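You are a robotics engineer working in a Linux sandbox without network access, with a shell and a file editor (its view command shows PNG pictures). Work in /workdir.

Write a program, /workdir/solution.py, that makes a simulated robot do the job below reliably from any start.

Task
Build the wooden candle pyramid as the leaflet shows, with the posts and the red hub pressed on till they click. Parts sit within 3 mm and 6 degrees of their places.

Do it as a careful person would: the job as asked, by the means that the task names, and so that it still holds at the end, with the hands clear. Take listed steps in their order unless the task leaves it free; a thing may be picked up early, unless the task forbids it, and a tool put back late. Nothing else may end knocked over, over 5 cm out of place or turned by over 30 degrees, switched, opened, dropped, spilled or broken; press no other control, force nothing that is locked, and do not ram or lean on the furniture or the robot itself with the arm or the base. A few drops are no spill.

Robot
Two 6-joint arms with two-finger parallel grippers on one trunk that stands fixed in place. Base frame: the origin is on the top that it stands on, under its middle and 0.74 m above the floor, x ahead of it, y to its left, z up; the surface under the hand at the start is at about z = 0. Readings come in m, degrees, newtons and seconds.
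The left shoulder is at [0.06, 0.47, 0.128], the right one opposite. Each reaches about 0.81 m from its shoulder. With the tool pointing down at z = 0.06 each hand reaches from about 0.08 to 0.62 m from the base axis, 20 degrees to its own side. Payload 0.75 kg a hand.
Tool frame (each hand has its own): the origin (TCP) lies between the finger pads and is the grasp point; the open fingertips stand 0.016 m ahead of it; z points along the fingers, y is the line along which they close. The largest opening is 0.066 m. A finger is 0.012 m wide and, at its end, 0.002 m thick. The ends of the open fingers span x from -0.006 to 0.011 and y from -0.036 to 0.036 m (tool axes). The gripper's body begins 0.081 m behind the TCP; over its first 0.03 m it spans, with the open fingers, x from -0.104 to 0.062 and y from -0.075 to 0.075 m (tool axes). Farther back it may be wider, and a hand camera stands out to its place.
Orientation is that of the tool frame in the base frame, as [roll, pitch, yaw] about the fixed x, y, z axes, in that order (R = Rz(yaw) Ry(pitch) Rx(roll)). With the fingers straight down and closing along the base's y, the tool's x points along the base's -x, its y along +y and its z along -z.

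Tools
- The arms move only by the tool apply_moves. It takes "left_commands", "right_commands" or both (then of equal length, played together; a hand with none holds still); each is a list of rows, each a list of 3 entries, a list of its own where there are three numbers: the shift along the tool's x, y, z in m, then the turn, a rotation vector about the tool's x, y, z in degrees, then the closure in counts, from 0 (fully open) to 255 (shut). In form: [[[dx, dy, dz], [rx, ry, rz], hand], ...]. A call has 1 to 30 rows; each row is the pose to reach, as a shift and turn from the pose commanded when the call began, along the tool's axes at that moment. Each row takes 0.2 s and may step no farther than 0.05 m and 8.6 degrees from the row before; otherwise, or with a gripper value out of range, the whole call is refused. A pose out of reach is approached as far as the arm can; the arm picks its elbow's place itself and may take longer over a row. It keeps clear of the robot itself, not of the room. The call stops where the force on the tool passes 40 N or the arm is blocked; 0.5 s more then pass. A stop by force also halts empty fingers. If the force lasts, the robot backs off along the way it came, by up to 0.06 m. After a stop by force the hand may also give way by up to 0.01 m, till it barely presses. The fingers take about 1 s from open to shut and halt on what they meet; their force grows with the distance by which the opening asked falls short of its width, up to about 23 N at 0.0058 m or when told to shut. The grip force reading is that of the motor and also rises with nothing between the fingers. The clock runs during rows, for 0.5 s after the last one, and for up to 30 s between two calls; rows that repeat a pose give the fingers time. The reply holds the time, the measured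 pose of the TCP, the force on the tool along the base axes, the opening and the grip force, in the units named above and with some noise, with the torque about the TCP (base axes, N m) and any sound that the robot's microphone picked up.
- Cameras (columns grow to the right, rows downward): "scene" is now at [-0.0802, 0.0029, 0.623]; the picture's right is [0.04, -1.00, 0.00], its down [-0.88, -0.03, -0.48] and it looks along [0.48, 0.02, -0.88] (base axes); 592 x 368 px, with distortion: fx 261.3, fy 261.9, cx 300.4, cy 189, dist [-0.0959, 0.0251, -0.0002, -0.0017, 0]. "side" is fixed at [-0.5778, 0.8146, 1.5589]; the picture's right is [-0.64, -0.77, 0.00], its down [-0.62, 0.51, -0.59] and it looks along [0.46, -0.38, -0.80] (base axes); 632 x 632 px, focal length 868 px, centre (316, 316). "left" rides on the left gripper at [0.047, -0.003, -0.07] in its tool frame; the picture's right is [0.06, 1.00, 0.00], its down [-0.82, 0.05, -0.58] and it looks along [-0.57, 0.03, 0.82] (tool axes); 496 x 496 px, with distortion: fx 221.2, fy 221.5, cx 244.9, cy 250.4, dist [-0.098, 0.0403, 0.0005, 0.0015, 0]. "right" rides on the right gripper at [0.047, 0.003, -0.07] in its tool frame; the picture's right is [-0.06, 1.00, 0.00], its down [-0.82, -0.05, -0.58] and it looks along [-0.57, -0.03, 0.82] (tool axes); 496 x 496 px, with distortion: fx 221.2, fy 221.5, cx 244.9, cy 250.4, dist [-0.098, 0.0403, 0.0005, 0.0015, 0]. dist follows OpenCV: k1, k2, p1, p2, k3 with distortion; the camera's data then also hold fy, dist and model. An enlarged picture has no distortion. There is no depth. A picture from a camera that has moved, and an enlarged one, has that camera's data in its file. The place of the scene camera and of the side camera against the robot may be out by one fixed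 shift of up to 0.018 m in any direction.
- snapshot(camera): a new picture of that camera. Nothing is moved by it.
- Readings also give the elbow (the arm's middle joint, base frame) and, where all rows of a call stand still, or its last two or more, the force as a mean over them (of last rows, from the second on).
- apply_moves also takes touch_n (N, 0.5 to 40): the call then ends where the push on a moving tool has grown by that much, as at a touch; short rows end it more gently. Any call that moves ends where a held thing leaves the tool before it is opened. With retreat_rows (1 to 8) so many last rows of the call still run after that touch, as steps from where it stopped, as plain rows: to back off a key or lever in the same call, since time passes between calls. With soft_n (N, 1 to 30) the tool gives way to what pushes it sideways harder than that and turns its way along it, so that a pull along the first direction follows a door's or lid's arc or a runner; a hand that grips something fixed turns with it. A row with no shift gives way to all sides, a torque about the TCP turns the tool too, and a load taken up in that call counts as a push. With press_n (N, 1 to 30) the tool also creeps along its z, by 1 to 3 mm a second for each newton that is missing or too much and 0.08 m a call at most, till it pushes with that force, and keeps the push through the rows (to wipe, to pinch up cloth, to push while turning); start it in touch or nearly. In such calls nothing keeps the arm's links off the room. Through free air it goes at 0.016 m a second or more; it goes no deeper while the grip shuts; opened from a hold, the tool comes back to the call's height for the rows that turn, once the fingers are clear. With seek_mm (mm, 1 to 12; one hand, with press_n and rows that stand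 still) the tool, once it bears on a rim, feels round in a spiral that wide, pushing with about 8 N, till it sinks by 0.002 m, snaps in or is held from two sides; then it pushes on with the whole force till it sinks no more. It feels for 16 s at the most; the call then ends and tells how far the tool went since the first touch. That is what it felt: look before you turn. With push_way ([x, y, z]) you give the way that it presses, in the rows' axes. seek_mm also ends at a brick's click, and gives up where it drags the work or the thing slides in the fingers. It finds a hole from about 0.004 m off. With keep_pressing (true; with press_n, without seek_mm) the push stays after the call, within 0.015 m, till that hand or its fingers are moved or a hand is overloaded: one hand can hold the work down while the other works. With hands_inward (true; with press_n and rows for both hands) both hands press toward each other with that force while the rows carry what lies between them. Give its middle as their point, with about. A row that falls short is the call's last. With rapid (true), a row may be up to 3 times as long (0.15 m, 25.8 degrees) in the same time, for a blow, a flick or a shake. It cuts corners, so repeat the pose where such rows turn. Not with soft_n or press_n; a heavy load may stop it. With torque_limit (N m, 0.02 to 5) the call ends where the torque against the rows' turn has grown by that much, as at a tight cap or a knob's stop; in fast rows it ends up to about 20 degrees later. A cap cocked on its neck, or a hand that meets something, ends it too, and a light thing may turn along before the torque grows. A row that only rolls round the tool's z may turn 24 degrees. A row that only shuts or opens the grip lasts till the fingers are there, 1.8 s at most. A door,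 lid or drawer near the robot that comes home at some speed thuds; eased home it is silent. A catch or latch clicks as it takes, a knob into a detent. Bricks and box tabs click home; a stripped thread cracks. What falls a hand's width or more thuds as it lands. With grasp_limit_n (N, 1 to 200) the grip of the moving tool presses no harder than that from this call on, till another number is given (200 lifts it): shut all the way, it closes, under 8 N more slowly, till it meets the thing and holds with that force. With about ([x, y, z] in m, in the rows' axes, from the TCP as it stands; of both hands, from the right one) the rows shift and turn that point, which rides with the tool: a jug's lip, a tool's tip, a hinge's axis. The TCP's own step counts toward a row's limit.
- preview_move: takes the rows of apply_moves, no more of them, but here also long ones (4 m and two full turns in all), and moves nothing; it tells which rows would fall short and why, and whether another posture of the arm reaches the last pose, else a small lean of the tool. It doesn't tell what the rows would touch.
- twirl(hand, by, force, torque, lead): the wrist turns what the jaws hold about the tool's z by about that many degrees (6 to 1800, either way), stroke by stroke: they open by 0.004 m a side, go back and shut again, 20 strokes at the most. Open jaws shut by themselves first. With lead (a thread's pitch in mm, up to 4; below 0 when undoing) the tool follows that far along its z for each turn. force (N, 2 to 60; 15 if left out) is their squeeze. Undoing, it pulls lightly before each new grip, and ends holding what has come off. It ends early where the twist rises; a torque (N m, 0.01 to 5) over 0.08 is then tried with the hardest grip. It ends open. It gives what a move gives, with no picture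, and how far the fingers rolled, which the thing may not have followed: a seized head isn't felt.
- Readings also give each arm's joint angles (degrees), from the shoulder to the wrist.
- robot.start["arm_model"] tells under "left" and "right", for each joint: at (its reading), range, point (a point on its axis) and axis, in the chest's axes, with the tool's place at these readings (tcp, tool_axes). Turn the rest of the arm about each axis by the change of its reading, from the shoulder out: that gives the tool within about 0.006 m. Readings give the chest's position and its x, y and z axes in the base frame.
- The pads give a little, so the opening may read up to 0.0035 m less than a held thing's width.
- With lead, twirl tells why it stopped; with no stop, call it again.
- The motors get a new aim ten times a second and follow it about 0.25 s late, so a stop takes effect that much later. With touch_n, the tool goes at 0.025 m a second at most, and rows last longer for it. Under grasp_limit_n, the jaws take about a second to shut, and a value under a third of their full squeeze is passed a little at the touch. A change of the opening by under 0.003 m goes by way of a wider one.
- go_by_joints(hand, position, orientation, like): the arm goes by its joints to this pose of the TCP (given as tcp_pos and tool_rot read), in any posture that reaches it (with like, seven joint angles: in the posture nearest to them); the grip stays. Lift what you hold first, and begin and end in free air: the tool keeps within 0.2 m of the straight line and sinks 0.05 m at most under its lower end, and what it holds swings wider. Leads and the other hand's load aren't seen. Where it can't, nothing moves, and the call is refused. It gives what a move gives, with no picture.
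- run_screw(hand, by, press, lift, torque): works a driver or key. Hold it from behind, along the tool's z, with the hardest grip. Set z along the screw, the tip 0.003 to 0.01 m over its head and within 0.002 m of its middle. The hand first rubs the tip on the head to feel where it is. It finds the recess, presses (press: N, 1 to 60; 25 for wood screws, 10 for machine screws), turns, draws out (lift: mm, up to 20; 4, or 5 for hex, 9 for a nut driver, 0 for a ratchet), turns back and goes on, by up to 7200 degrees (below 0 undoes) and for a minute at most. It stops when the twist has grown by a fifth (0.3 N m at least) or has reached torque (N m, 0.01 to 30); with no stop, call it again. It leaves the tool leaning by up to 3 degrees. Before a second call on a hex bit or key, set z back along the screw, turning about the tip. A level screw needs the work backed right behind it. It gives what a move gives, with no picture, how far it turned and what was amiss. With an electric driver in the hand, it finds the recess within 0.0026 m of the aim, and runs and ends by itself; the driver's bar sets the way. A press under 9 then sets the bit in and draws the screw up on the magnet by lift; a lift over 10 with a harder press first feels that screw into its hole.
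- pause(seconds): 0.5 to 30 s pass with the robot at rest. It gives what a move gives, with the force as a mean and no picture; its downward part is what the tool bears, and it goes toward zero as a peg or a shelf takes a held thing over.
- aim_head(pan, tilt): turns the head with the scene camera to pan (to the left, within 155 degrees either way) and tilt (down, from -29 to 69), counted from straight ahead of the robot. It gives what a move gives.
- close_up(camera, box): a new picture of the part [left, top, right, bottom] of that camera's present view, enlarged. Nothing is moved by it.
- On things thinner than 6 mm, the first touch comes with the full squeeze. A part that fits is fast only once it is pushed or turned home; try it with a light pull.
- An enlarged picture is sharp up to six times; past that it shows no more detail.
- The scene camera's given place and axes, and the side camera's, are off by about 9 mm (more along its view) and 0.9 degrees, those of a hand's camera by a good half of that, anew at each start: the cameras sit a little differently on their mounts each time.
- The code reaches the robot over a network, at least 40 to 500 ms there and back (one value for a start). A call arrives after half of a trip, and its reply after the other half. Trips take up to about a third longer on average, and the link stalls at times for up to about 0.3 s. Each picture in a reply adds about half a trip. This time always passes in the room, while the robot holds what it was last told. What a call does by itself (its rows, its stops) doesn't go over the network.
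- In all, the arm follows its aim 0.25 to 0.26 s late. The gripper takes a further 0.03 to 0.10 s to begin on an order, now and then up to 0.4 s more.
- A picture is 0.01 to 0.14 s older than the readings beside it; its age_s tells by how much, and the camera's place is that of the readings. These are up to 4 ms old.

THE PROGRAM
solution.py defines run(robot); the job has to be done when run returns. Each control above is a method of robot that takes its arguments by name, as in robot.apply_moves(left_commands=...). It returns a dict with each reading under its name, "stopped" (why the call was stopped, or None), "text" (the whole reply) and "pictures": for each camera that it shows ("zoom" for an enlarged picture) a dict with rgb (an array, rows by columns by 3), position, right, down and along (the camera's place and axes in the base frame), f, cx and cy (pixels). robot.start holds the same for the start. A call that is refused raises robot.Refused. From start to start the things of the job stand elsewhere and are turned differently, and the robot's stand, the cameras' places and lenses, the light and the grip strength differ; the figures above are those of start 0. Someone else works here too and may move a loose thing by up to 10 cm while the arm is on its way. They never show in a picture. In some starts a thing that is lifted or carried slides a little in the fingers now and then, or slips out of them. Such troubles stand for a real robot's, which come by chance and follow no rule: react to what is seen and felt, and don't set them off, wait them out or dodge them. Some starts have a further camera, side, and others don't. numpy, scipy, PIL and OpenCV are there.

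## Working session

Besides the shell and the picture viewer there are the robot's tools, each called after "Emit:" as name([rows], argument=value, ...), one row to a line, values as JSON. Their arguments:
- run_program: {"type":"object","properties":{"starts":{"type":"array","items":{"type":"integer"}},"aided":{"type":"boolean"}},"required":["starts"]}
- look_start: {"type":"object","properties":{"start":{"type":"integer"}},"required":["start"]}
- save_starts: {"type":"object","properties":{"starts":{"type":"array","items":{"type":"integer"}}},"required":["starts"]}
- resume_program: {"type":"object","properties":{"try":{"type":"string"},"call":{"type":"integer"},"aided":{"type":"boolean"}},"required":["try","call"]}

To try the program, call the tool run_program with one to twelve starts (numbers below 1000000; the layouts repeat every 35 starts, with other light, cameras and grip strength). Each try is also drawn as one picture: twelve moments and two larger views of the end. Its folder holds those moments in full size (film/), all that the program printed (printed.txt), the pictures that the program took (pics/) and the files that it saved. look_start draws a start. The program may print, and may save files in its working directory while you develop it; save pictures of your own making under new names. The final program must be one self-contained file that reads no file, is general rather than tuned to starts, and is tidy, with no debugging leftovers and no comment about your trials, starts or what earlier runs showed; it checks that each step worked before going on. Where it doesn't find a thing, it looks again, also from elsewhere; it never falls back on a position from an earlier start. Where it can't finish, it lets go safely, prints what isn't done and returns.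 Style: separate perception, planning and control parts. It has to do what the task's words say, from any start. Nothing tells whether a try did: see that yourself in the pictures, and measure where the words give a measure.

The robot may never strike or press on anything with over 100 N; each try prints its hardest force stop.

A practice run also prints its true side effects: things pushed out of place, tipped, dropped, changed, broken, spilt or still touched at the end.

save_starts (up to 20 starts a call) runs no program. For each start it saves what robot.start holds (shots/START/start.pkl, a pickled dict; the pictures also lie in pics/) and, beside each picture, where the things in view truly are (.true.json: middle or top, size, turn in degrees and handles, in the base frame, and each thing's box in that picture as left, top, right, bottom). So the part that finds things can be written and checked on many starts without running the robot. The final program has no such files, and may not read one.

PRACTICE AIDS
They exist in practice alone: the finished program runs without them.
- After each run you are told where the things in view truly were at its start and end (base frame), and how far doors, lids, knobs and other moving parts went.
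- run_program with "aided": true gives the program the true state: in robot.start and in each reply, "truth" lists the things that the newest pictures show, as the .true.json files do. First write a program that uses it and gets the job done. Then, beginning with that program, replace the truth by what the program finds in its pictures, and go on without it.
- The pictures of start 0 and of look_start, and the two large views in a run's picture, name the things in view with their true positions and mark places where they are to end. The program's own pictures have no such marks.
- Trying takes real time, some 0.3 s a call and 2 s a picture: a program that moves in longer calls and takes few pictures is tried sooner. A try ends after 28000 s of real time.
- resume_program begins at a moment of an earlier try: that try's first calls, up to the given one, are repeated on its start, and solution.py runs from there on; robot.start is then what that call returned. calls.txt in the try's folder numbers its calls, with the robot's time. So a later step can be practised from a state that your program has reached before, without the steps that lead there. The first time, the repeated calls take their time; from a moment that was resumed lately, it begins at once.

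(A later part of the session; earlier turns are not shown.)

```bash
cd /workdir; cat src/a_geometry.py src/b_solids.py src/c_parts.py
```

```text
"""Builds the wooden candle pyramid. Lengths are in mm and angles in degrees throughout."""
import collections
import functools
import itertools
import operator

import cv2
import numpy as np
from scipy import ndimage
from scipy.sparse.csgraph import dijkstra
from scipy.spatial import ConvexHull
from scipy.spatial.distance import cdist
from scipy.spatial.transform import Rotation

# ======================================================================================
# Geometry
# ======================================================================================

X, Y, Z = np.eye(3)
FIRST = operator.itemgetter(0)


def rot(vector):
    """Rotation matrix of a rotation vector."""
    return cv2.Rodrigues(np.radians(np.asarray(vector, float)))[0]


def rotvec(matrix):
    return Rotation.from_matrix(matrix[:3, :3]).as_rotvec(degrees=True)


def pose(turn=None, place=(0, 0, 0)):
    result = np.eye(4)
    if turn is not None:
        result[:3, :3] = turn
    result[:3, 3] = place
    return result


def shift(x=0.0, y=0.0, z=0.0):
    return pose(None, (x, y, z))


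def spin(angle):
    return pose(rot(Z * angle))


def moved(frame, by):
    return pose(frame[:3, :3], frame[:3, 3] + by)


def inverse(frame):
    return pose(frame[:3, :3].T, -frame[:3, :3].T @ frame[:3, 3])


def carry(frame, points):
    return np.asarray(points, float) @ frame[:3, :3].T + frame[:3, 3]


def nudge(frame, step):
    """The frame shifted (step[:3]) and turned (step[3:]) in its own axes."""
    return frame @ pose(rot(step[3:]), step[:3])


def difference(frame, other):
    """The step that nudges frame onto other."""
    between = inverse(frame) @ other
    return np.r_[between[:3, 3], rotvec(between)]


def norm(vector):
    return float(np.linalg.norm(vector))


def unit(vector):
    return vector / np.maximum(np.linalg.norm(vector, axis=-1, keepdims=True), 1e-12)


def wrap(angle, period=360.0):
    return (angle + period / 2) % period - period / 2


def bearing(vector):
    return float(np.degrees(np.arctan2(vector[1], vector[0])))


def heading(angle):
    return rot(Z * angle) @ X


def angle_between(first, second):
    return float(np.degrees(np.arccos(np.clip(unit(first) @ unit(second), -1, 1))))


def turn_between(first, second):
    """The shortest rotation that takes one direction to another."""
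    return rot(unit(np.cross(first, second)) * angle_between(first, second))


def tilt_of(frame):
    return angle_between(frame[:3, 2], Z)


def yaw_of(frame):
    return bearing(turn_between(frame[:3, 2], Z) @ frame[:3, 0])


def grid(*axes):
    return np.stack(np.meshgrid(*axes, indexing='ij'), -1).reshape(-1, len(axes)).astype(float)


def skew(vector):
    return np.array([[0, -vector[2], vector[1]], [vector[2], 0, -vector[0]], [-vector[1], vector[0], 0]])


def adjoint(frame):
    """Maps a step in this frame's axes to the same motion as a step of its parent."""
    result = np.zeros((6, 6))
    result[:3, :3] = result[3:, 3:] = frame[:3, :3]
    result[:3, 3:] = np.radians(skew(frame[:3, 3]) @ frame[:3, :3])
    return result


# ======================================================================================
# Solids: what a thing looks like from a given place
# ======================================================================================

TABLE, WOOD, RED, WHITE, BLACK, BRASS, STEEL, HOLE, BROWN, GRIPPER, PAPER = range(11)


class Solid:
    """A rigid shape of turned pieces and convex blocks, each surface with a material."""

    def __init__(self):
        self.bands = np.zeros((0, 7))
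        self.blocks = []
        self.lines = np.zeros((0, 2, 3))
        self._bounds = None

    def turned(self, profile, material, at=(0, 0)):
        """Adds a piece turned about a vertical axis; a profile point is (r, z[, new material])."""
        for first, second in zip(profile, profile[1:]):
            material = first[2] if len(first) > 2 else material
            self.bands = np.vstack([self.bands, [*at, *first[:2], *second[:2], material]])
        return self

    def block(self, corners, material):
        corners = np.asarray(corners, float)
        hull = ConvexHull(corners)
        self.blocks.append((np.unique(hull.equations.round(5), axis=0), material, corners))
        for face, others in enumerate(hull.neighbors):
            for k, other in enumerate(others):
                if other > face and hull.equations[face, :3] @ hull.equations[other, :3] < 0.9995:
                    self.lines = np.vstack([self.lines, [corners[np.delete(hull.simplices[face], k)]]])
        return self

    def slab(self, outline, low, high, material, frame=np.eye(4)):
        return self.block(carry(frame, [(*point, z) for point in outline for z in (low, high)]), material)

    def box(self, xs, ys, zs, material, frame=np.eye(4)):
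        return self.block(carry(frame, list(itertools.product(xs, ys, zs))), material)

    def corners(self):
        """Points whose hull holds the solid."""
        ring = np.array([heading(angle) for angle in range(0, 360, 30)])
        rings = [ring * r + (x, y, z) for x, y, r0, z0, r1, z1, _ in self.bands for r, z in ((r0, z0), (r1, z1))]
        return np.vstack(rings + [corners for _, _, corners in self.blocks])

    def bounds(self):
        """Middle and radius of a ball that holds the solid."""
        if self._bounds is None:
            points = self.corners()
            middle = (points.min(0) + points.max(0)) / 2
            self._bounds = middle, np.linalg.norm(points - middle, axis=1).max() + 1
        return self._bounds

    def cloud(self, spacing):
        """Points all over the surface."""
        points = [corners for _, _, corners in self.blocks]
        for start, end in self.lines:
            points.append(np.linspace(start, end, int(norm(end - start) / spacing) + 2)[1:-1])
        for planes, _, corners in self.blocks:
            inner = grid(*(np.arange(low + spacing / 2, high, spacing) for low, high in zip(corners.min(0), corners.max(0))))
            depth = inner @ planes[:, :3].T + planes[:, 3]
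            skin = inner - planes[depth.argmax(1), :3] * depth.max(1)[:, None]
            points.append(skin[(depth.max(1) < 0) & (depth.max(1) > -spacing)])
        for x, y, r0, z0, r1, z1, _ in self.bands:
            for r, z in np.linspace((r0, z0), (r1, z1), int(np.hypot(r1 - r0, z1 - z0) / spacing) + 2)[1:]:
                angle = np.linspace(0, 2 * np.pi, int(2 * np.pi * r / spacing) + 4, endpoint=False)
                points.append(np.c_[x + r * np.cos(angle), y + r * np.sin(angle), np.full_like(angle, z)])
        return np.vstack(points)

    def distance(self, points):
        """How far at least each point lies outside the solid."""
        flat = points.reshape(-1, 3).T
        result = np.full(flat.shape[1], np.inf)
        if len(self.bands):
            x, y, r0, z0, r1, z1, _ = self.bands[self.bands[:, 3] != self.bands[:, 5]].T[..., None]
            out = np.sqrt((flat[0] - x) ** 2 + (flat[1] - y) ** 2) - np.maximum(r0, r1)
            up = np.abs(flat[2] - (z0 + z1) / 2) - np.abs(z1 - z0) / 2
            apart = np.sqrt(np.maximum(out, 0) ** 2 + np.maximum(up, 0) ** 2) + np.minimum(np.maximum(out, up), 0)
            result = apart.min(0, initial=np.inf)
        for planes, _, _ in self.blocks:
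            result = np.minimum(result, (planes[:, :3] @ flat + planes[:, 3:]).max(0))
        return result.reshape(points.shape[:-1])

    def cast(self, origin, rays):
        """Distance, material and normal of the first surface on each ray."""
        count = len(rays)
        far, material, normal = np.full(count, np.inf), np.full(count, TABLE), np.zeros((count, 3))
        with np.errstate(all='ignore'):
            if len(self.bands):
                far, material, normal = self._cast_bands(origin, rays)
            for planes, stuff, _ in self.blocks:
                slope = rays @ planes[:, :3].T
                reach = -(planes[:, :3] @ origin + planes[:, 3]) / slope
                entering = np.where(slope < 0, reach, -np.inf)
                face, enter = entering.argmax(1), entering.max(1)
                hit = (enter < np.where(slope >= 0, reach, np.inf).min(1)) & (enter > 0) & (enter < far)
                far[hit], material[hit], normal[hit] = enter[hit], stuff, planes[face[hit], :3]
        return far, material, normal

    def _cast_bands(self, origin, rays):
        x, y, r0, z0, r1, z1, stuff = self.bands.T
        flat = np.abs(z1 - z0) < 1e-6
        ox, oy, oz = origin[0] - x, origin[1] - y, origin[2] - z0
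        dx, dy, dz = rays[:, :1], rays[:, 1:2], rays[:, 2:]
        taper = np.where(flat, 0, (r1 - r0) / (z1 - z0))
        radius = r0 + taper * oz
        a = dx * dx + dy * dy - (taper * dz) ** 2
        b = ox * dx + oy * dy - radius * taper * dz
        root = np.sqrt(b * b - a * (ox * ox + oy * oy - radius ** 2))
        level = -oz / dz
        off = np.hypot(ox + level * dx, oy + level * dy)
        best = np.where(flat & (level > 0) & ((off - r0) * (off - r1) <= 0), level, np.inf)
        for reach in ((-b - root) / a, (-b + root) / a):
            height = oz + reach * dz
            hit = ~flat & (reach > 0) & (height * (height - z1 + z0) <= 0) & (reach < best)
            best = np.where(hit, reach, best)
        band = best.argmin(1)
        far = best[np.arange(len(rays)), band]
        spot = origin + rays * np.where(np.isfinite(far), far, 0)[:, None]
        outward = unit(spot[:, :2] - self.bands[band, :2])
        normal = unit(np.c_[outward * (z1 - z0)[band, None], (r0 - r1)[band]])
        return far, np.where(np.isfinite(far), stuff[band], TABLE).astype(int), normal

    def contours(self, eye, spacing):
        """Points and directions of all lines that may show as edges from the eye."""
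        points, tangents, lines, rings = [], [], list(self.lines), set()
        for x, y, r0, z0, r1, z1, _ in self.bands:
            rings.update([(x, y, r0, z0), (x, y, r1, z1)])
            away = np.hypot(eye[0] - x, eye[1] - y)
            if abs(z1 - z0) > 1e-6:
                cosine = (r0 + (r1 - r0) * (eye[2] - z0) / (z1 - z0)) / max(away, 1e-6)
                for side in (-1, 1) if abs(cosine) < 1 else ():
                    angle = np.arctan2(eye[1] - y, eye[0] - x) + side * np.arccos(cosine)
                    c, s = np.cos(angle), np.sin(angle)
                    lines.append(np.array([[x + r0 * c, y + r0 * s, z0], [x + r1 * c, y + r1 * s, z1]]))
        for x, y, r, z in rings:
            if r > 0:
                angle = np.linspace(0, 2 * np.pi, max(8, int(2 * np.pi * r / spacing)), endpoint=False)
                c, s = np.cos(angle), np.sin(angle)
                points.append(np.c_[x + r * c, y + r * s, np.full_like(c, z)])
                tangents.append(np.c_[-s, c, 0 * c])
        for start, end in lines:
            count = int(norm(end - start) / spacing + 0.6)
            if count:
                points.append(start + np.outer((np.arange(count) + 0.5) / count, end - start))
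                tangents.append(np.tile(unit(end - start), (count, 1)))
        return np.vstack(points), np.vstack(tangents)


# ======================================================================================
# The kit. Each part's origin lies in the face on which it rests once it is fitted.
# ======================================================================================

PLATE_TOP, WASHER_TOP, CUP_FLOOR, DISC_TOP, POST_SHOULDER, HUB_SEAT, HUB_TOP = 16, 19, 18, 8, 105, 140, 16
POST_SPAN, CUP_SPAN, PEG_RING, SLOT_RING = 74, 82, 34, 21
PEG_BEARINGS = (-90, 30, 150)
BLADE_TWIST, RACK_TOP, SHAFT_TOP = 28.6, 20, 152
FINGER_TIP = 16


def make_base():
    solid = Solid().turned([(103, 0), (104.8, 1.3), (104.8, 8.4), (103.5, 10.2), (101.6, 10.3, RED),
                            (102.15, 11), (100.6, 12.1, WOOD), (100.3, 14.8), (99.2, 16),
                            (13.75, 16, BRASS), (13.75, 19), (2.93, 19), (2.93, 30), (1.95, 31), (0, 31)], WOOD)
    for side in (-1, 1):
        solid.turned([(3.95, 16), (3.95, 27), (2.75, 28.2), (0, 28.2)], WOOD, (side * POST_SPAN, 0))
        solid.turned([(13.2, 16), (16.8, 18.15), (8.9, 18.3), (8.9, 29.2), (0, 29.2)], BRASS, (0, side * CUP_SPAN))
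    return solid


def make_turntable():
    solid = Solid().turned([(0, 0), (49.4, 0), (50, 0.6), (50, 3.1, RED), (50.3, 4), (50, 4.95, WHITE), (50, 7.1),
                            (49.4, 8), (10.3, 8, WOOD), (10.3, 12), (6, 20.5), (7, 26), (7, 78), (3, 86.1, STEEL),
                            (2.95, 150.6), (1.6, 152), (0, 152)], WHITE)
    for angle in PEG_BEARINGS:
        solid.turned([(2.4, 8), (2.4, 14.8), (1.7, 15.8), (0, 15.8)], BRASS, heading(angle)[:2] * PEG_RING)
    return solid


def make_snowman():
    return Solid().turned([(0, 0), (10.3, 0), (11.5, 2.9), (11.5, 14.5), (10.75, 19), (9.6, 22), (7.1, 24.6, RED),
                           (7.85, 26.2), (6.85, 28.1), (6.2, 28.1, WHITE), (7.85, 31.5), (7.8, 34.5), (7, 37.5),
                           (5.9, 39, BLACK), (9, 39), (9, 40.5), (5.75, 40.5), (6.1, 50), (0, 50)], WHITE)


def make_post():
    return Solid().turned([(0, 0), (11, 0), (11, 14), (6.5, 19), (8.95, 24), (9, 28, RED), (9.75, 29), (9, 30, WOOD),
                           (9.05, 33.5), (6.5, 50), (6.5, 74), (8.95, 82), (8.95, 87, RED), (9.75, 88),
                           (8.95, 89, WOOD), (8.95, 105), (3.95, 105), (3.95, 119.8), (2.85, 121), (0, 121)], WOOD)


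def make_candle():
    return Solid().turned([(0, 0), (6.35, 0), (7, 0.9), (7, 47), (2, 55), (0, 55)], RED)


def make_crossbar():
    solid = Solid().box((-90, 90), (-11, 11), (0, 12), RED)
    for x, radius in ((-POST_SPAN, 4.4), (0, 3.7), (POST_SPAN, 4.4)):
        solid.turned([(radius, 12.02), (0, 12.02)], HOLE, (x, 0))
    return solid


def make_hub():
    solid = Solid().turned([(0, 0), (30, 0), (30, 16), (7.4, 16, BRASS), (7.4, 31.7), (3, 35), (4.5, 39),
                            (1.1, 44), (0, 44)], RED)
    for angle in range(0, 360, 60):
        solid.box((17.55, 24.45), (-2.45, 2.45), (15.95, 16.02), HOLE, spin(angle))
    return solid


def make_vane():
    solid = Solid().box((-5.9, 35.9), (-4.25, 4.25), (0, 10.2), WOOD)
    peg = [(x, y, z) for x in (-1, 1) for y in (-1, 1) for z in (0, -12)]
    tip = [(x * 2.2, y * 1.2, -13.2) for x in (-1, 1) for y in (-1, 1)]
    solid.block(np.vstack([np.array(peg) * (3.15, 2.15, 1), tip]), WOOD)
    blade = shift(z=5) @ pose(rot(X * BLADE_TWIST))
    edge = [(28, 9), (77.6, 20.4), (82.6, 19.6), (94.4, 13), (96.1, 9.7)]
    solid.slab(edge + [(x, -y) for x, y in edge], -1.15, 1.15, WOOD, blade)
    middle = np.array([74.1, 0])
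    for angle in range(0, 360, 72):
        rim = [middle + heading(angle + turn)[:2] * r for turn, r in ((-36, 3.83), (0, 9.25), (36, 3.83))]
        solid.slab([middle] + rim, 1.15, 1.2, RED, blade)
    return solid


def make_rack():
    solid = Solid().box((-20, 20), (-150, 150), (0, RACK_TOP), BROWN)
    for y in range(-125, 126, 50):
        solid.box((-3.5, 3.5), (y - 2.5, y + 2.5), (RACK_TOP - 0.05, RACK_TOP + 0.02), HOLE)
    return solid


def make_leaflet():
    """The card leans back; its origin is the middle of its front edge."""
    return Solid().slab([(0, 0), (195, 0), (151, 262)], -211, 211, PAPER, pose(rot(X * 90)))


@functools.lru_cache(64)
def make_fingers(gap, knuckles=True):
    """The two fingers in the tool's frame."""
    solid = Solid()
    tip = [(x, y, FINGER_TIP) for x in (-3, 7) for y in (0, 1.7)]
    root = [(-19.6, 4.6, -30), (-19.6, 22.4, -30), (16, 5.5, -30), (16, 22.4, -30)]
    knuckle = list(itertools.product((-27, 26), (4, 27), (-31, -81)))
    for side in (-1, 1):
        for corners in (tip + root, knuckle)[:1 + knuckles]:
            solid.block((np.array(corners) + Y * gap / 2) * (1, side, 1), GRIPPER)
    return solid


def make_palm():
    """The gripper's rail, motor and two cameras, in the tool's frame."""
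    solid = Solid().box((-22, 22), (-75, 75), (-114, -81), GRIPPER).box((-30, 24), (-21, 21), (-165, -110), GRIPPER)
    housing = [(-58, -118), (-97, -98), (-114, -124), (-74, -148), (-24, -140), (-24, -120)]
    return solid.box((22, 62), (-11, 11), (-98, -69), GRIPPER).slab(housing, -23, 23, GRIPPER, pose(rot(X * 90)))


def make_links():
    """The arm's links, each in the frame of the joint that moves it."""
    links = ([((-45, 45), (-52, 52), (-55, 25))],
             [((-22, 22), (-52, 52), (-20, 50)), ((-17, 17), (-17, 17), (50, 290)), ((-20, 82), (-50, 50), (268, 322))],
             [((-20, 20), (-50, 50), (-20, 45)), ((-17, 17), (-17, 17), (45, 200))],
             [((-24, 28), (-32, 32), (-100, 16))],
             [((-45, 20), (-24, 24), (-20, 45))])
    return [functools.reduce(lambda solid, box: solid.box(*box, GRIPPER), boxes, Solid()) for boxes in links]


def make_stand():
    """The fixed parts of the robot: the arms' feet and the head's mast."""
    solid = Solid().turned([(48, 0), (48, 60), (28, 60), (28, 125), (0, 125)], GRIPPER)
    solid.box((-24, 24), (-24, 24), (0, 520), GRIPPER, pose(rot(Y * -19.5), (0, 0, 110)))
    for y in (-470, 470):
        solid.turned([(106, 0), (106, 14), (70, 14), (70, 78), (0, 78)], GRIPPER, (60, y))
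        solid.box((-130, 0), (y - 50, y + 50), (0, 50), GRIPPER)
    return solid


def make_room(low, high, walled):
    """What lies beyond the table's edges: a wall, or else a neighbour that is to be left alone."""
    solid = Solid()
    for turn, edge, wall in zip((0, 90, 180, 270), (high[0], high[1], -low[0], -low[1]), walled):
        solid.box((edge, edge + 3000), (-3000, 3000), (-5, 1500 if wall else 5), PAPER, spin(turn))
    return solid


def lying(z, pitch, roll=0.0):
    return pose(rot(Y * pitch) @ rot(X * roll), Z * z)


class Kind:
    """A sort of thing. It looks the same after a turn by its period; a period of 0 means it is round.

    Its rests are the ways in which it stays on a level surface, the usual one first."""

    def __init__(self, name, count, solid, colour, period, rests=(np.eye(4),)):
        self.name, self.count, self.solid, self.colour = name, count, solid, colour
        self.period, self.rests = period, rests
        self.cloud = solid.cloud(max(8, solid.bounds()[1] / 15))

    def yaws(self, rest):
        """The headings in which it looks different enough to be searched for."""
        if self is LEAFLET:
            return range(-30, 31, 3)
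        if tilt_of(rest) < 1 and self.period < 180 or self is BASE:
            return [0]
        return np.arange(0, self.period if self.period == 180 else 360, min(10, 600 / self.solid.bounds()[1]))


UPRIGHT = np.eye(4)
LEAFLET = Kind('leaflet', 1, make_leaflet(), PAPER, 360)
BASE = Kind('base', 1, make_base(), WOOD, 180)
RACK = Kind('rack', 1, make_rack(), BROWN, 180)
TURNTABLE = Kind('turntable', 1, make_turntable(), WHITE, 120, (UPRIGHT, lying(50, 108.5)))
CROSSBAR = Kind('crossbar', 1, make_crossbar(), RED, 180, (UPRIGHT, lying(11, 0, 90)))
HUB = Kind('hub', 1, make_hub(), RED, 60, (UPRIGHT, lying(30, 90), lying(32.4, 134)))
VANE = Kind('vane', 6, make_vane(), WOOD, 360, (lying(13, 9.7, -31.5), lying(5.5, -7.7, -79), lying(13, 3.8, 158)))
POST = Kind('post', 2, make_post(), WOOD, 0, (UPRIGHT, lying(11.3, 91.2)))
SNOWMAN = Kind('snowman', 3, make_snowman(), WHITE, 0, (UPRIGHT, lying(12.8, 95.5)))
CANDLE = Kind('candle', 2, make_candle(), RED, 0, (UPRIGHT, lying(7, 90)))
KINDS = (LEAFLET, BASE, RACK, TURNTABLE, CROSSBAR, HUB, VANE, POST, SNOWMAN, CANDLE)
RACK_SEATS = [shift(y=y) @ spin(yaw) @ lying(RACK_TOP + 1, 4) for y in range(-125, 126, 50) for yaw in (0, 180)]
PALM, LINKS, STAND = make_palm(), make_links(), make_stand()

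# The leaflet's steps after the base: which kind goes onto which, and where.
STEPS = ((TURNTABLE, BASE, [shift(z=WASHER_TOP)]),
         (SNOWMAN, TURNTABLE, [spin(angle) @ shift(PEG_RING, 0, DISC_TOP) for angle in PEG_BEARINGS]),
         (POST, BASE, [shift(x, 0, PLATE_TOP) for x in (-POST_SPAN, POST_SPAN)]),
         (CANDLE, BASE, [shift(0, y, CUP_FLOOR) for y in (-CUP_SPAN, CUP_SPAN)]),
         (CROSSBAR, BASE, [shift(z=PLATE_TOP + POST_SHOULDER)]),
         (HUB, TURNTABLE, [shift(z=HUB_SEAT)]),
         (VANE, HUB, [spin(angle) @ shift(SLOT_RING, 0, HUB_TOP) for angle in range(0, 360, 60)]))
```

```bash
cd /workdir; cat src/d_vision.py src/e_arm.py src/f_belief.py
```

```text
# ======================================================================================
# Perception: pictures, and fitting a solid's outline to them
# ======================================================================================

def ramp(value, width):
    return 0.5 + 0.5 * np.tanh(value / (2 * width))


class Palette:
    """One camera's colour cast, taken from the green of the table."""

    def __init__(self, rgb):
        self.cast = np.array([-0.17, -0.2], np.float32)
        for _ in range(3):
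            red, blue, light = self.tones(rgb[::3, ::3])
            green = (red < 0.09) & (np.abs(blue) < 0.14) & (light > 3.8)
            if green.mean() > 0.03:
                self.cast += [np.median(red[green]), np.median(blue[green])]

    def tones(self, rgb):
        logs = np.log(rgb.astype(np.float32) + 6)
        return logs[..., 0] - logs[..., 1] - self.cast[0], logs[..., 2] - logs[..., 1] - self.cast[1], logs.max(-1)

    def likeness(self, rgb):
        """For each material, how much each pixel looks like it (0 to 1)."""
        rgb = cv2.GaussianBlur(rgb, (0, 0), 0.6)
        red, blue, light = self.tones(rgb)
        glare, burnt = ramp(light - 5.5, 0.02), ramp(rgb[..., 1] - np.float32(240), 4)
        grey = ramp(red - 0.1, 0.02) * ramp(0.38 - red, 0.03) * ramp(blue + 0.07, 0.03)
        dark = ramp(4.1 - light, 0.1)
        looks = np.empty((11,) + red.shape, np.float32)
        looks[TABLE] = ramp(0.12 - red, 0.02) * ramp(blue + 0.25, 0.04) * (1 - glare)
        looks[WOOD] = (ramp(red - 0.23 + 0.15 * glare + 0.3 * burnt, 0.03) * ramp(0.72 - red, 0.04)
                       * ramp(0.02 + 0.15 * burnt - blue, 0.03) * ramp(blue + 0.62, 0.05))
        looks[RED] = ramp(red - 0.63, 0.05) * ramp(blue + 0.25, 0.05)
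        looks[WHITE] = looks[PAPER] = np.maximum(grey, glare * ramp(blue + 0.07, 0.03)) * ramp(light - 4.2, 0.1)
        looks[BLACK] = looks[GRIPPER] = ramp(4.35 - light, 0.1) * ramp(0.5 - red, 0.05) * ramp(red - 0.07, 0.03)
        looks[BRASS] = ramp(red - 0.05, 0.05) * ramp(-0.5 - blue + 0.3 * glare, 0.06)
        looks[STEEL] = ramp(red - 0.04, 0.03) * ramp(0.4 - red, 0.03) * ramp(blue + 0.15, 0.04)
        looks[HOLE] = np.maximum(dark, 0.4 * looks[RED])
        looks[BROWN] = ramp(red - 0.4, 0.03) * ramp(0.72 - red, 0.04) * ramp(blue + 0.24, 0.03)
        return looks


class View:
    """An undistorted picture. Points are given in the camera's frame."""

    def __init__(self, picture, palette):
        self.focal, self.centre = picture['f'], np.array([picture['cx'], picture['cy']])
        self.rgb = picture['rgb']
        if 'dist' in picture:
            lens = np.array([[self.focal, 0, self.centre[0]], [0, picture['fy'], self.centre[1]], [0, 0, 1]])
            plain = np.array([[self.focal, 0, self.centre[0]], [0, self.focal, self.centre[1]], [0, 0, 1]])
            self.rgb = cv2.undistort(self.rgb, lens, np.array(picture['dist']), None, plain)
        self.size = np.array(self.rgb.shape[1::-1])
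        self.colour = cv2.cvtColor(self.rgb.astype(np.float32) / 255, cv2.COLOR_RGB2Lab)
        self.looks = palette.likeness(self.rgb)

    def project(self, points):
        return points[..., :2] / np.maximum(points[..., 2:], 1e-3) * self.focal + self.centre

    def rays(self, pixels):
        return unit(np.c_[(pixels - self.centre) / self.focal, np.ones(len(pixels))])

    def holds(self, pixels, margin=3):
        return ((pixels >= margin) & (pixels < self.size - 1 - margin)).all(-1)

    def like(self, material, pixels):
        column, row = np.moveaxis(np.clip(np.rint(pixels), 0, self.size - 1).astype(int), -1, 0)
        return self.looks[material, row, column]

    def shows(self, points, others, stride=6):
        """Which of these points are in the picture and not hidden behind the (solid, frame) pairs."""
        pixels = self.project(points)
        cells, index = np.unique(np.rint(pixels.reshape(-1, 2).clip(0, self.size) / stride) @ (1, 1j), return_inverse=True)
        far = cast_all(others, self.rays(np.c_[cells.real, cells.imag] * stride))[0][index].reshape(points.shape[:-1])
        return self.holds(pixels) & (far > np.linalg.norm(points, axis=-1) - 6)


def cast_all(bodies, rays):
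    """Distance, material, normal and index of the first of the (solid, frame) pairs on each ray."""
    count = len(rays)
    far, material, normal, which = np.full(count, np.inf), np.full(count, TABLE), np.zeros((count, 3)), np.full(count, -1)
    for index, (solid, frame) in enumerate(bodies):
        middle, radius = solid.bounds()
        middle = carry(frame, middle)
        near = np.flatnonzero(middle @ middle - np.maximum(rays @ middle, 0) ** 2 < radius ** 2)
        if len(near):
            reach, stuff, facing = solid.cast(inverse(frame)[:3, 3], rays[near] @ frame[:3, :3])
            first = reach < far[near]
            near = near[first]
            far[near], material[near], normal[near], which[near] = reach[first], stuff[first], facing[first], index
    return far, material, normal, which


class Outline:
    """Points on the visible edges of a solid in one view, with the material on either side."""

    def __init__(self, view, solid, frame, others=(), count=260):
        self.view = view
        eye = inverse(frame)[:3, 3]
        scale = norm(carry(frame, solid.bounds()[0])) / view.focal
        points, tangents = solid.contours(eye, max(2.5 * scale, solid.bounds()[1] / 45))
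        keep = view.holds(view.project(carry(frame, points)))
        points, tangents = points[keep], tangents[keep]
        keep = solid.cast(eye, unit(points - eye))[0] > np.linalg.norm(points - eye, axis=1) - 0.6
        points, tangents = points[keep], tangents[keep]
        seen = carry(frame, points)
        pixels = view.project(seen)
        along = unit(view.project(carry(frame, points + 0.1 * tangents)) - pixels)
        normals = np.c_[-along[:, 1], along[:, 0]]
        bodies = [(solid, frame), *others]
        back, front = (cast_all(bodies, view.rays(pixels + side * normals)) for side in (-0.8, 0.8))
        distance = np.linalg.norm(seen, axis=1)
        hidden = np.zeros(len(points), bool)
        for side in (-3, 3) if len(others) else ():
            far, material = cast_all(others, view.rays(pixels + side * normals))[:2]
            hidden |= (far < distance - 1.5) | ((material == GRIPPER) & (far < distance + 12))
        with np.errstate(invalid='ignore'):
            step = np.abs(back[0] - front[0]) > 5
        crease = (back[2] * front[2]).sum(1) < 0.45
        shows = (back[1] != front[1]) | ((step | crease) & (back[1] != GRIPPER))
        keep = np.flatnonzero(shows & ~hidden & ((back[3] == 0) | (front[3] == 0)))
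        keep = keep[np.linspace(0, len(keep) - 1, min(count, len(keep))).astype(int)]
        self.points, self.pixels, self.normals = points[keep], pixels[keep], normals[keep]
        self.sides = np.c_[back[1][keep], front[1][keep]]
        self.own = np.c_[back[3][keep] == 0, front[3][keep] == 0]
        self.plain = self.sides[:, 0] == self.sides[:, 1]
        self.frame, self.scale = frame, scale

    def search(self, reach, choices=4):
        """Finds the likeliest picture edges across each point."""
        view, steps = self.view, np.arange(-reach - 3, reach + 4)
        line = self.pixels[:, None] + self.normals[:, None] * steps[:, None]
        along = np.c_[self.normals[:, 1], -self.normals[:, 0]][:, None]
        colour = sum(cv2.remap(view.colour, (line + along * aside).astype(np.float32), None, cv2.INTER_LINEAR,
                               borderMode=cv2.BORDER_REPLICATE) for aside in (-1.5, 0, 1.5)) / 3
        slope = np.linalg.norm((colour[:, 2:] - colour[:, :-2]) * (0.6, 1, 1), axis=2)
        before, peak, after = slope[:, 1:-3], slope[:, 2:-2], slope[:, 3:-1]
        offset = steps[3:-3] + np.clip(0.5 * (before - after) / np.minimum(before - 2 * peak + after, -1e-6), -0.5, 0.5)
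        score = ((peak >= before) & (peak > after) & (peak > 1.2)) * peak / (peak + 4)
        length = 2 * reach + 1
        for side, starts in enumerate(((0, 1, 2), (4, 5, 6))):
            mine, theirs = (view.like(self.sides[:, k, None], line) for k in (side, 1 - side))
            near = np.max([mine[:, k:k + length] for k in starts], axis=0)
            alien = 1 - np.min([theirs[:, k:k + length] for k in starts], axis=0)
            score = score * np.where(self.own[:, side, None], 0.1 + 0.9 * near, 0.15 + 0.85 * np.maximum(near, 0.6 * alien))
        lighter = colour[:, 5:-1, 0] - colour[:, 1:-5, 0]
        gloomy = np.isin(self.sides, (HOLE, BLACK, GRIPPER)).astype(int)
        score = score * np.where(lighter * (gloomy[:, :1] - gloomy[:, 1:]) < 0, 0.2, 1)
        score = score * np.where(self.plain, 0.5, 1)[:, None]
        best = np.argsort(-score / (1 + (offset / reach) ** 2), axis=1)[:, :choices]
        self.offsets, self.scores = np.take_along_axis(offset, best, 1), np.take_along_axis(score, best, 1)
        return self

    def agreement(self):
        return float((self.scores / (1 + (self.offsets / 2.5) ** 2)).max(1).mean()) if len(self.points) else 0.0

    def misses(self, frame, blur):
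        """Each point's distance from its best edge, that edge's score, and how a step moves the point."""
        seen = carry(frame, self.points)
        gaps = self.offsets - ((self.view.project(seen) - self.pixels) * self.normals).sum(1)[:, None]
        best = (self.scores / (1 + (gaps / blur) ** 2)).argmax(1)[:, None]
        gain = self.view.focal / seen[:, 2:]
        push = (gain * np.c_[self.normals, -(self.normals * seen[:, :2]).sum(1) / seen[:, 2]]) @ frame[:3, :3]
        return (np.take_along_axis(gaps, best, 1)[:, 0], np.take_along_axis(self.scores, best, 1)[:, 0],
                np.c_[push, np.radians(np.cross(self.points, push))])

    def scan(self, offsets, width):
        """How well the colours on both sides of the outline agree with each shift (camera frame)."""
        use = np.flatnonzero(~self.plain)
        use = use[::max(1, len(use) // 70)]
        if len(use) < 6:
            return np.zeros(len(offsets))
        pixels = self.view.project(carry(self.frame, self.points[use]) + offsets[:, None])
        agree = 1
        for side, sign in enumerate((-1, 1)):
            probe = pixels + sign * width * self.normals[use]
            mine, theirs = (self.view.like(self.sides[use, k], probe) for k in (side, 1 - side))
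            agree = agree * np.where(self.own[use, side], mine, np.maximum(mine, 0.6 * (1 - theirs)))
        return (agree * self.view.holds(pixels)).mean(1)


class Fit:
    """A solid's frame in the camera, refined on its edges from a start and a Gaussian prior."""

    ROUNDS = ((12, (8, 5, 3)), (6, (3, 2, 1.5)), (3, (1.2, 0.9, 0.9)))

    def __init__(self, sights, prior, spread, start=None, rounds=ROUNDS):
        self.frame = prior if start is None else start
        self.support, self.count, self.surprise = 0.0, 0, 0.0
        stiffness = np.linalg.inv(spread)
        for reach, blurs in rounds:
            outlines = [Outline(view, solid, self.frame, others) for view, solid, others in sights]
            self.outlines = outlines = [line.search(reach) for line in outlines if len(line.points) >= 8]
            if not outlines:
                self.support = 0.0
                return
            for blur in blurs:
                gap, score, slopes = map(np.concatenate, zip(*(line.misses(self.frame, blur) for line in outlines)))
                weight = score / (1 + (gap / blur) ** 2) ** 2 * min(1, 30 / len(gap))
                self.information, pull = slopes.T @ (slopes * weight[:, None]), slopes.T @ (weight * gap)
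                step = np.linalg.solve(self.information + stiffness, pull + stiffness @ difference(self.frame, prior))
                self.frame, self.pull = nudge(self.frame, step), pull - self.information @ step
        worth = np.where(np.concatenate([line.plain for line in outlines]), 0.3, 1)
        found = np.minimum(score / worth.clip(0.5) / 0.35, 1) / (1 + (gap / 1.3) ** 4)
        self.support, self.count = float(found @ worth / worth.sum()), float(worth.sum())
        step = difference(prior, self.frame)
        self.surprise = float(np.sqrt(step @ stiffness @ step))

    def merit(self):
        return self.support * self.count / (self.count + 10) - 0.002 * self.surprise ** 2

    def trusted(self):
        return self.support > 0.5 and self.count >= 14 and self.surprise < 7


# ======================================================================================
# The arms' kinematics
# ======================================================================================

SIDES = {'left': 1, 'right': -1}
ELBOW = np.array([59.55, 0, 300])
FOREARM, WRIST_TO_TCP = 300, 199.8
JOINT_AXES = (Z, Y, Y, Z, Y, Z)
JOINT_LEVERS = np.array([9, 9, 6, 3.5, 3.5, 2])
JOINT_RANGE = np.array([(-170, 170), (-100, 68), (16, 170), (-170, 170), (-100, 122), (-170, 170)])


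class Kinematics:
    """One arm. Its joints turn about z, y, y, z, y, z; with all at zero it points straight up."""

    def __init__(self, side):
        self.shoulder = np.array([60, 470 * side, 128.0])
        self.links = np.array([shift(*link) for link in (self.shoulder, 0 * Z, ELBOW, FOREARM * Z, 0 * Z, 0 * Z)])
        self.turns = np.array([np.pad(skew(axis), (0, 1)) for axis in JOINT_AXES])

    def frames(self, joints):
        """The frame after each joint, and last the tool's; for one posture or an array of them."""
        angles = np.radians(joints)[..., None, None]
        steps = self.links + np.sin(angles) * self.turns + (1 - np.cos(angles)) * (self.turns @ self.turns)
        frames = list(itertools.accumulate(np.moveaxis(steps, -3, 0), np.matmul))
        return frames + [frames[-1] @ shift(z=WRIST_TO_TCP)]

    def forward(self, joints):
        return self.frames(joints)[-1]

    def jacobian(self, joints):
        """The tool's step, in its own axes, for a degree of each joint."""
        *frames, tool = self.frames(joints)
        axes = np.array([frame[:3, :3] @ axis for frame, axis in zip(frames, JOINT_AXES)])
        levers = tool[:3, 3] - np.array([frame[:3, 3] for frame in frames])
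        return np.c_[np.radians(np.cross(axes, levers)) @ tool[:3, :3], axes @ tool[:3, :3]].T

    def solve(self, tool, strict=True):
        """The joints for a tool pose, elbow up and wrist bent down. Too far gives None, or else the nearest."""
        wrist = tool[:3, 3] - WRIST_TO_TCP * tool[:3, 2] - self.shoulder
        out, upper = np.hypot(wrist[0], wrist[1]), norm(ELBOW)
        cosine = (out ** 2 + wrist[2] ** 2 - upper ** 2 - FOREARM ** 2) / (2 * upper * FOREARM)
        if abs(cosine) > 1 and strict:
            return None
        cosine = min(max(cosine, -1), 1)
        bend, offset = np.arccos(cosine), np.arctan2(ELBOW[0], ELBOW[2])
        lean = np.arctan2(out, wrist[2]) - np.arctan2(FOREARM * np.sin(bend), upper + FOREARM * cosine)
        swing, lean, bend = bearing(wrist), np.degrees(lean - offset), np.degrees(bend + offset)
        rest = (rot(Z * swing) @ rot(Y * (lean + bend))).T @ tool[:3, :3]
        return np.array([swing, lean, bend, bearing(rest[:, 2]), np.degrees(np.arccos(np.clip(rest[2, 2], -1, 1))),
                         bearing((-rest[2, 0], rest[2, 1]))])


def aimed(yaw, pitch=0.0, roll=0.0):
    """A tool orientation: fingers down, leaning by pitch toward yaw, with the camera behind them."""
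    return rot(Z * yaw) @ rot(Y * (180 - pitch)) @ rot(X * roll)


# ======================================================================================
# Perception: one joint belief about where the hands, the cameras and the things are
# ======================================================================================

class Body:
    """Anything with a pose. Its uncertain frame follows a known link from its parent."""

    def __init__(self, belief, kind=None):
        self.belief, self.kind = belief, kind
        self.parent, self.link, self.frame, self.slack = None, np.eye(4), np.eye(4), None
        self.slot = belief.enrol(self)

    def world(self):
        local = self.link @ self.frame
        return local if self.parent is None else self.parent.world() @ local

    def slopes(self):
        """The step, in its own axes, that each unknown of the belief gives this body."""
        result = np.zeros((6, len(self.belief.spread)))
        if self.parent is not None:
            result = adjoint(inverse(self.link @ self.frame)) @ self.parent.slopes()
        result[:, self.slot] += np.eye(6)
        return result

    def correct(self, step):
        self.frame = nudge(self.frame, step)

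    def put(self, parent, frame, doubt, about=None):
        """Forgets what was known and sets the body anew."""
        self.parent, self.frame = parent, frame
        self.belief.spread[self.slot, :] = self.belief.spread[:, self.slot] = 0
        self.loosen(doubt, about)
        return self

    def change(self, by):
        """Moves the body by a known shift and turn in its own axes."""
        steps, spread = adjoint(inverse(by)), self.belief.spread
        self.frame = self.frame @ by
        spread[self.slot, :] = steps @ spread[self.slot, :]
        spread[:, self.slot] = spread[:, self.slot] @ steps.T

    def loosen(self, doubt, about=None):
        """Adds doubt: shifts and turns in the frame `about`, by default the parent's axes at the body."""
        about = shift(*self.frame[:3, 3]) if about is None else about
        steps = adjoint(inverse(self.frame) @ about) * doubt
        self.belief.spread[self.slot, self.slot] += steps @ steps.T

    def fade(self, keep, doubt):
        """Lets a passing error die away and a new one of the same size take its place."""
        self.frame = nudge(np.eye(4), keep * difference(np.eye(4), self.frame))
        self.belief.spread[self.slot, :] *= keep
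        self.belief.spread[:, self.slot] *= keep
        self.belief.spread[self.slot, self.slot] += (1 - keep ** 2) * np.diag(np.square(doubt))


class Linkage(Body):
    """An arm's end. Its unknowns are the offsets of the joints from their readings."""

    def __init__(self, belief, kinematics):
        super().__init__(belief)
        self.kinematics, self.joints, self.offsets = kinematics, np.zeros(6), np.zeros(6)
        belief.spread[self.slot, self.slot] = np.diag(np.square([0.8, 0.6, 0.8, 2.5, 1.5, 2.5]))

    def world(self):
        return self.kinematics.forward(self.joints + self.offsets)

    def slopes(self):
        result = np.zeros((6, len(self.belief.spread)))
        result[:, self.slot] = self.kinematics.jacobian(self.joints + self.offsets)
        return result

    def correct(self, step):
        self.offsets = self.offsets + step


class Belief:
    """A Kalman filter with six unknowns for each body."""

    MODEL_ERROR = np.diag(np.square([0.12, 0.12, 0.12, 0.12, 0.12, 0.12]))

    def __init__(self):
        self.bodies, self.spread = [], np.zeros((0, 0))

    def enrol(self, body):
        self.bodies.append(body)
        self.spread = np.pad(self.spread, (0, 6))
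        return slice(len(self.spread) - 6, len(self.spread))

    def between(self, viewer, body):
        """The body's frame in the viewer's, its covariance, and its slopes."""
        frame = inverse(viewer.world()) @ body.world()
        slopes = body.slopes() - adjoint(inverse(frame)) @ viewer.slopes()
        return frame, slopes @ self.spread @ slopes.T, slopes

    def learn(self, viewer, body, seen, information, pull=np.zeros(6)):
        """Takes in a measurement: the body's frame as seen, and how firmly each step of it is held."""
        frame, spread, slopes = self.between(viewer, body)
        temper = np.linalg.inv(np.eye(6) + information @ self.MODEL_ERROR)
        information = temper @ information
        pull = temper @ pull + information @ difference(frame, seen)
        gain = self.spread @ slopes.T @ np.linalg.inv(np.eye(6) + information @ spread)
        for other, step in zip(self.bodies, (gain @ pull).reshape(-1, 6)):
            other.correct(step)
        self.spread = self.spread - gain @ information @ slopes @ self.spread
        self.spread = (self.spread + self.spread.T) / 2


class Seat:
    """A place in the pyramid for one part."""

    def __init__(self, kind, parent, frame):
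        self.kind, self.parent, self.frame = kind, parent, frame
        self.part, self.clicked = None, False

    def world(self):
        return self.parent.world() @ self.frame

    def nearest(self, frame):
        """Of the frames in which a part fills this seat, the one nearest to the given frame."""
        yaw = yaw_of(inverse(self.world()) @ frame)
        return self.world() @ spin(yaw - wrap(yaw, self.kind.period) if self.kind.period >= 180 else yaw)

    def takes(self, frame):
        """Whether a part at this frame sits in it."""
        step = difference(self.nearest(frame), frame)
        return norm(step[:3]) < 3 and norm(step[3:]) < 9

    def holds(self, part):
        """Whether this part is home in it."""
        return part.kind is self.kind and self.takes(part.world()) and (self.clicked or self.kind not in (POST, HUB))


class Scene:
    """The kit, those of its things whose places are known, and what stands round them."""

    def __init__(self, rig):
        self.hands = rig.hands
        self.kit = [Body(rig.belief, kind) for kind in KINDS for _ in range(kind.count)]
        self.seats = [Seat(kind, self.one(parent), frame) for kind, parent, frames in STEPS for frame in frames]
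        self.found, self.room, self.table = set(), [], None

    def known(self, thing):
        return thing in self.found and (thing.parent not in self.kit or self.known(thing.parent))

    @property
    def things(self):
        return [thing for thing in self.kit if self.known(thing)]

    def all(self, kind):
        return [thing for thing in self.things if thing.kind is kind]

    def one(self, kind):
        return next(thing for thing in self.kit if thing.kind is kind)

    def lost(self):
        return [thing for thing in self.kit if thing not in self.found]

    def loose(self, kind=None):
        return [thing for thing in self.things if thing.parent is None and kind in (None, thing.kind)]

    def free(self, kind=None):
        return [seat for seat in self.seats if seat.part is None and kind in (None, seat.kind)]

    def family(self, body):
        """The thing and all that is fitted to it."""
        return [body] + [member for thing in self.things if thing.parent is body for member in self.family(thing)]

    def pyramid(self):
        return [member for base in self.all(BASE) for member in self.family(base)]

    def settle(self, part, doubt):
        """Notes where a part has come to rest: home in a seat, or loose."""
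        frame = part.world()
        for seat in self.seats:
            seat.part = None if seat.part is part else seat.part
        seat = next((seat for seat in self.free(part.kind) if seat.parent in self.pyramid() and seat.holds(part)), None)
        if seat:
            seat.part = part.put(seat.parent, inverse(seat.parent.world()) @ frame, doubt)
        elif part.parent is not None:
            part.put(None, frame, doubt)
        part.slack = ((3, 3, 4, 5, 5, 8) if seat else (6, 6, 3, 7, 7, 10), None)
        return seat

    def forget(self, thing):
        self.found.discard(thing)
        for seat in self.seats:
            seat.part = None if seat.part is thing else seat.part

    def shapes(self, *without):
        """The solids and frames of all but these things and hands."""
        shapes = [(thing.kind.solid, thing.world()) for thing in self.things if thing not in without]
        arms = [shape for hand in self.hands.values() if hand not in without for shape in hand.shapes()]
        return shapes + arms + [(STAND, np.eye(4))] + self.room

    def clearance(self, kind, frame, *without):
        """How far a thing put there would be from all else; below 0 it would overlap."""
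        points = carry(frame, kind.cloud[::len(kind.cloud) // 200 + 1])
        return min(solid.distance(carry(inverse(other), points)).min() for solid, other in self.shapes(*without))
```

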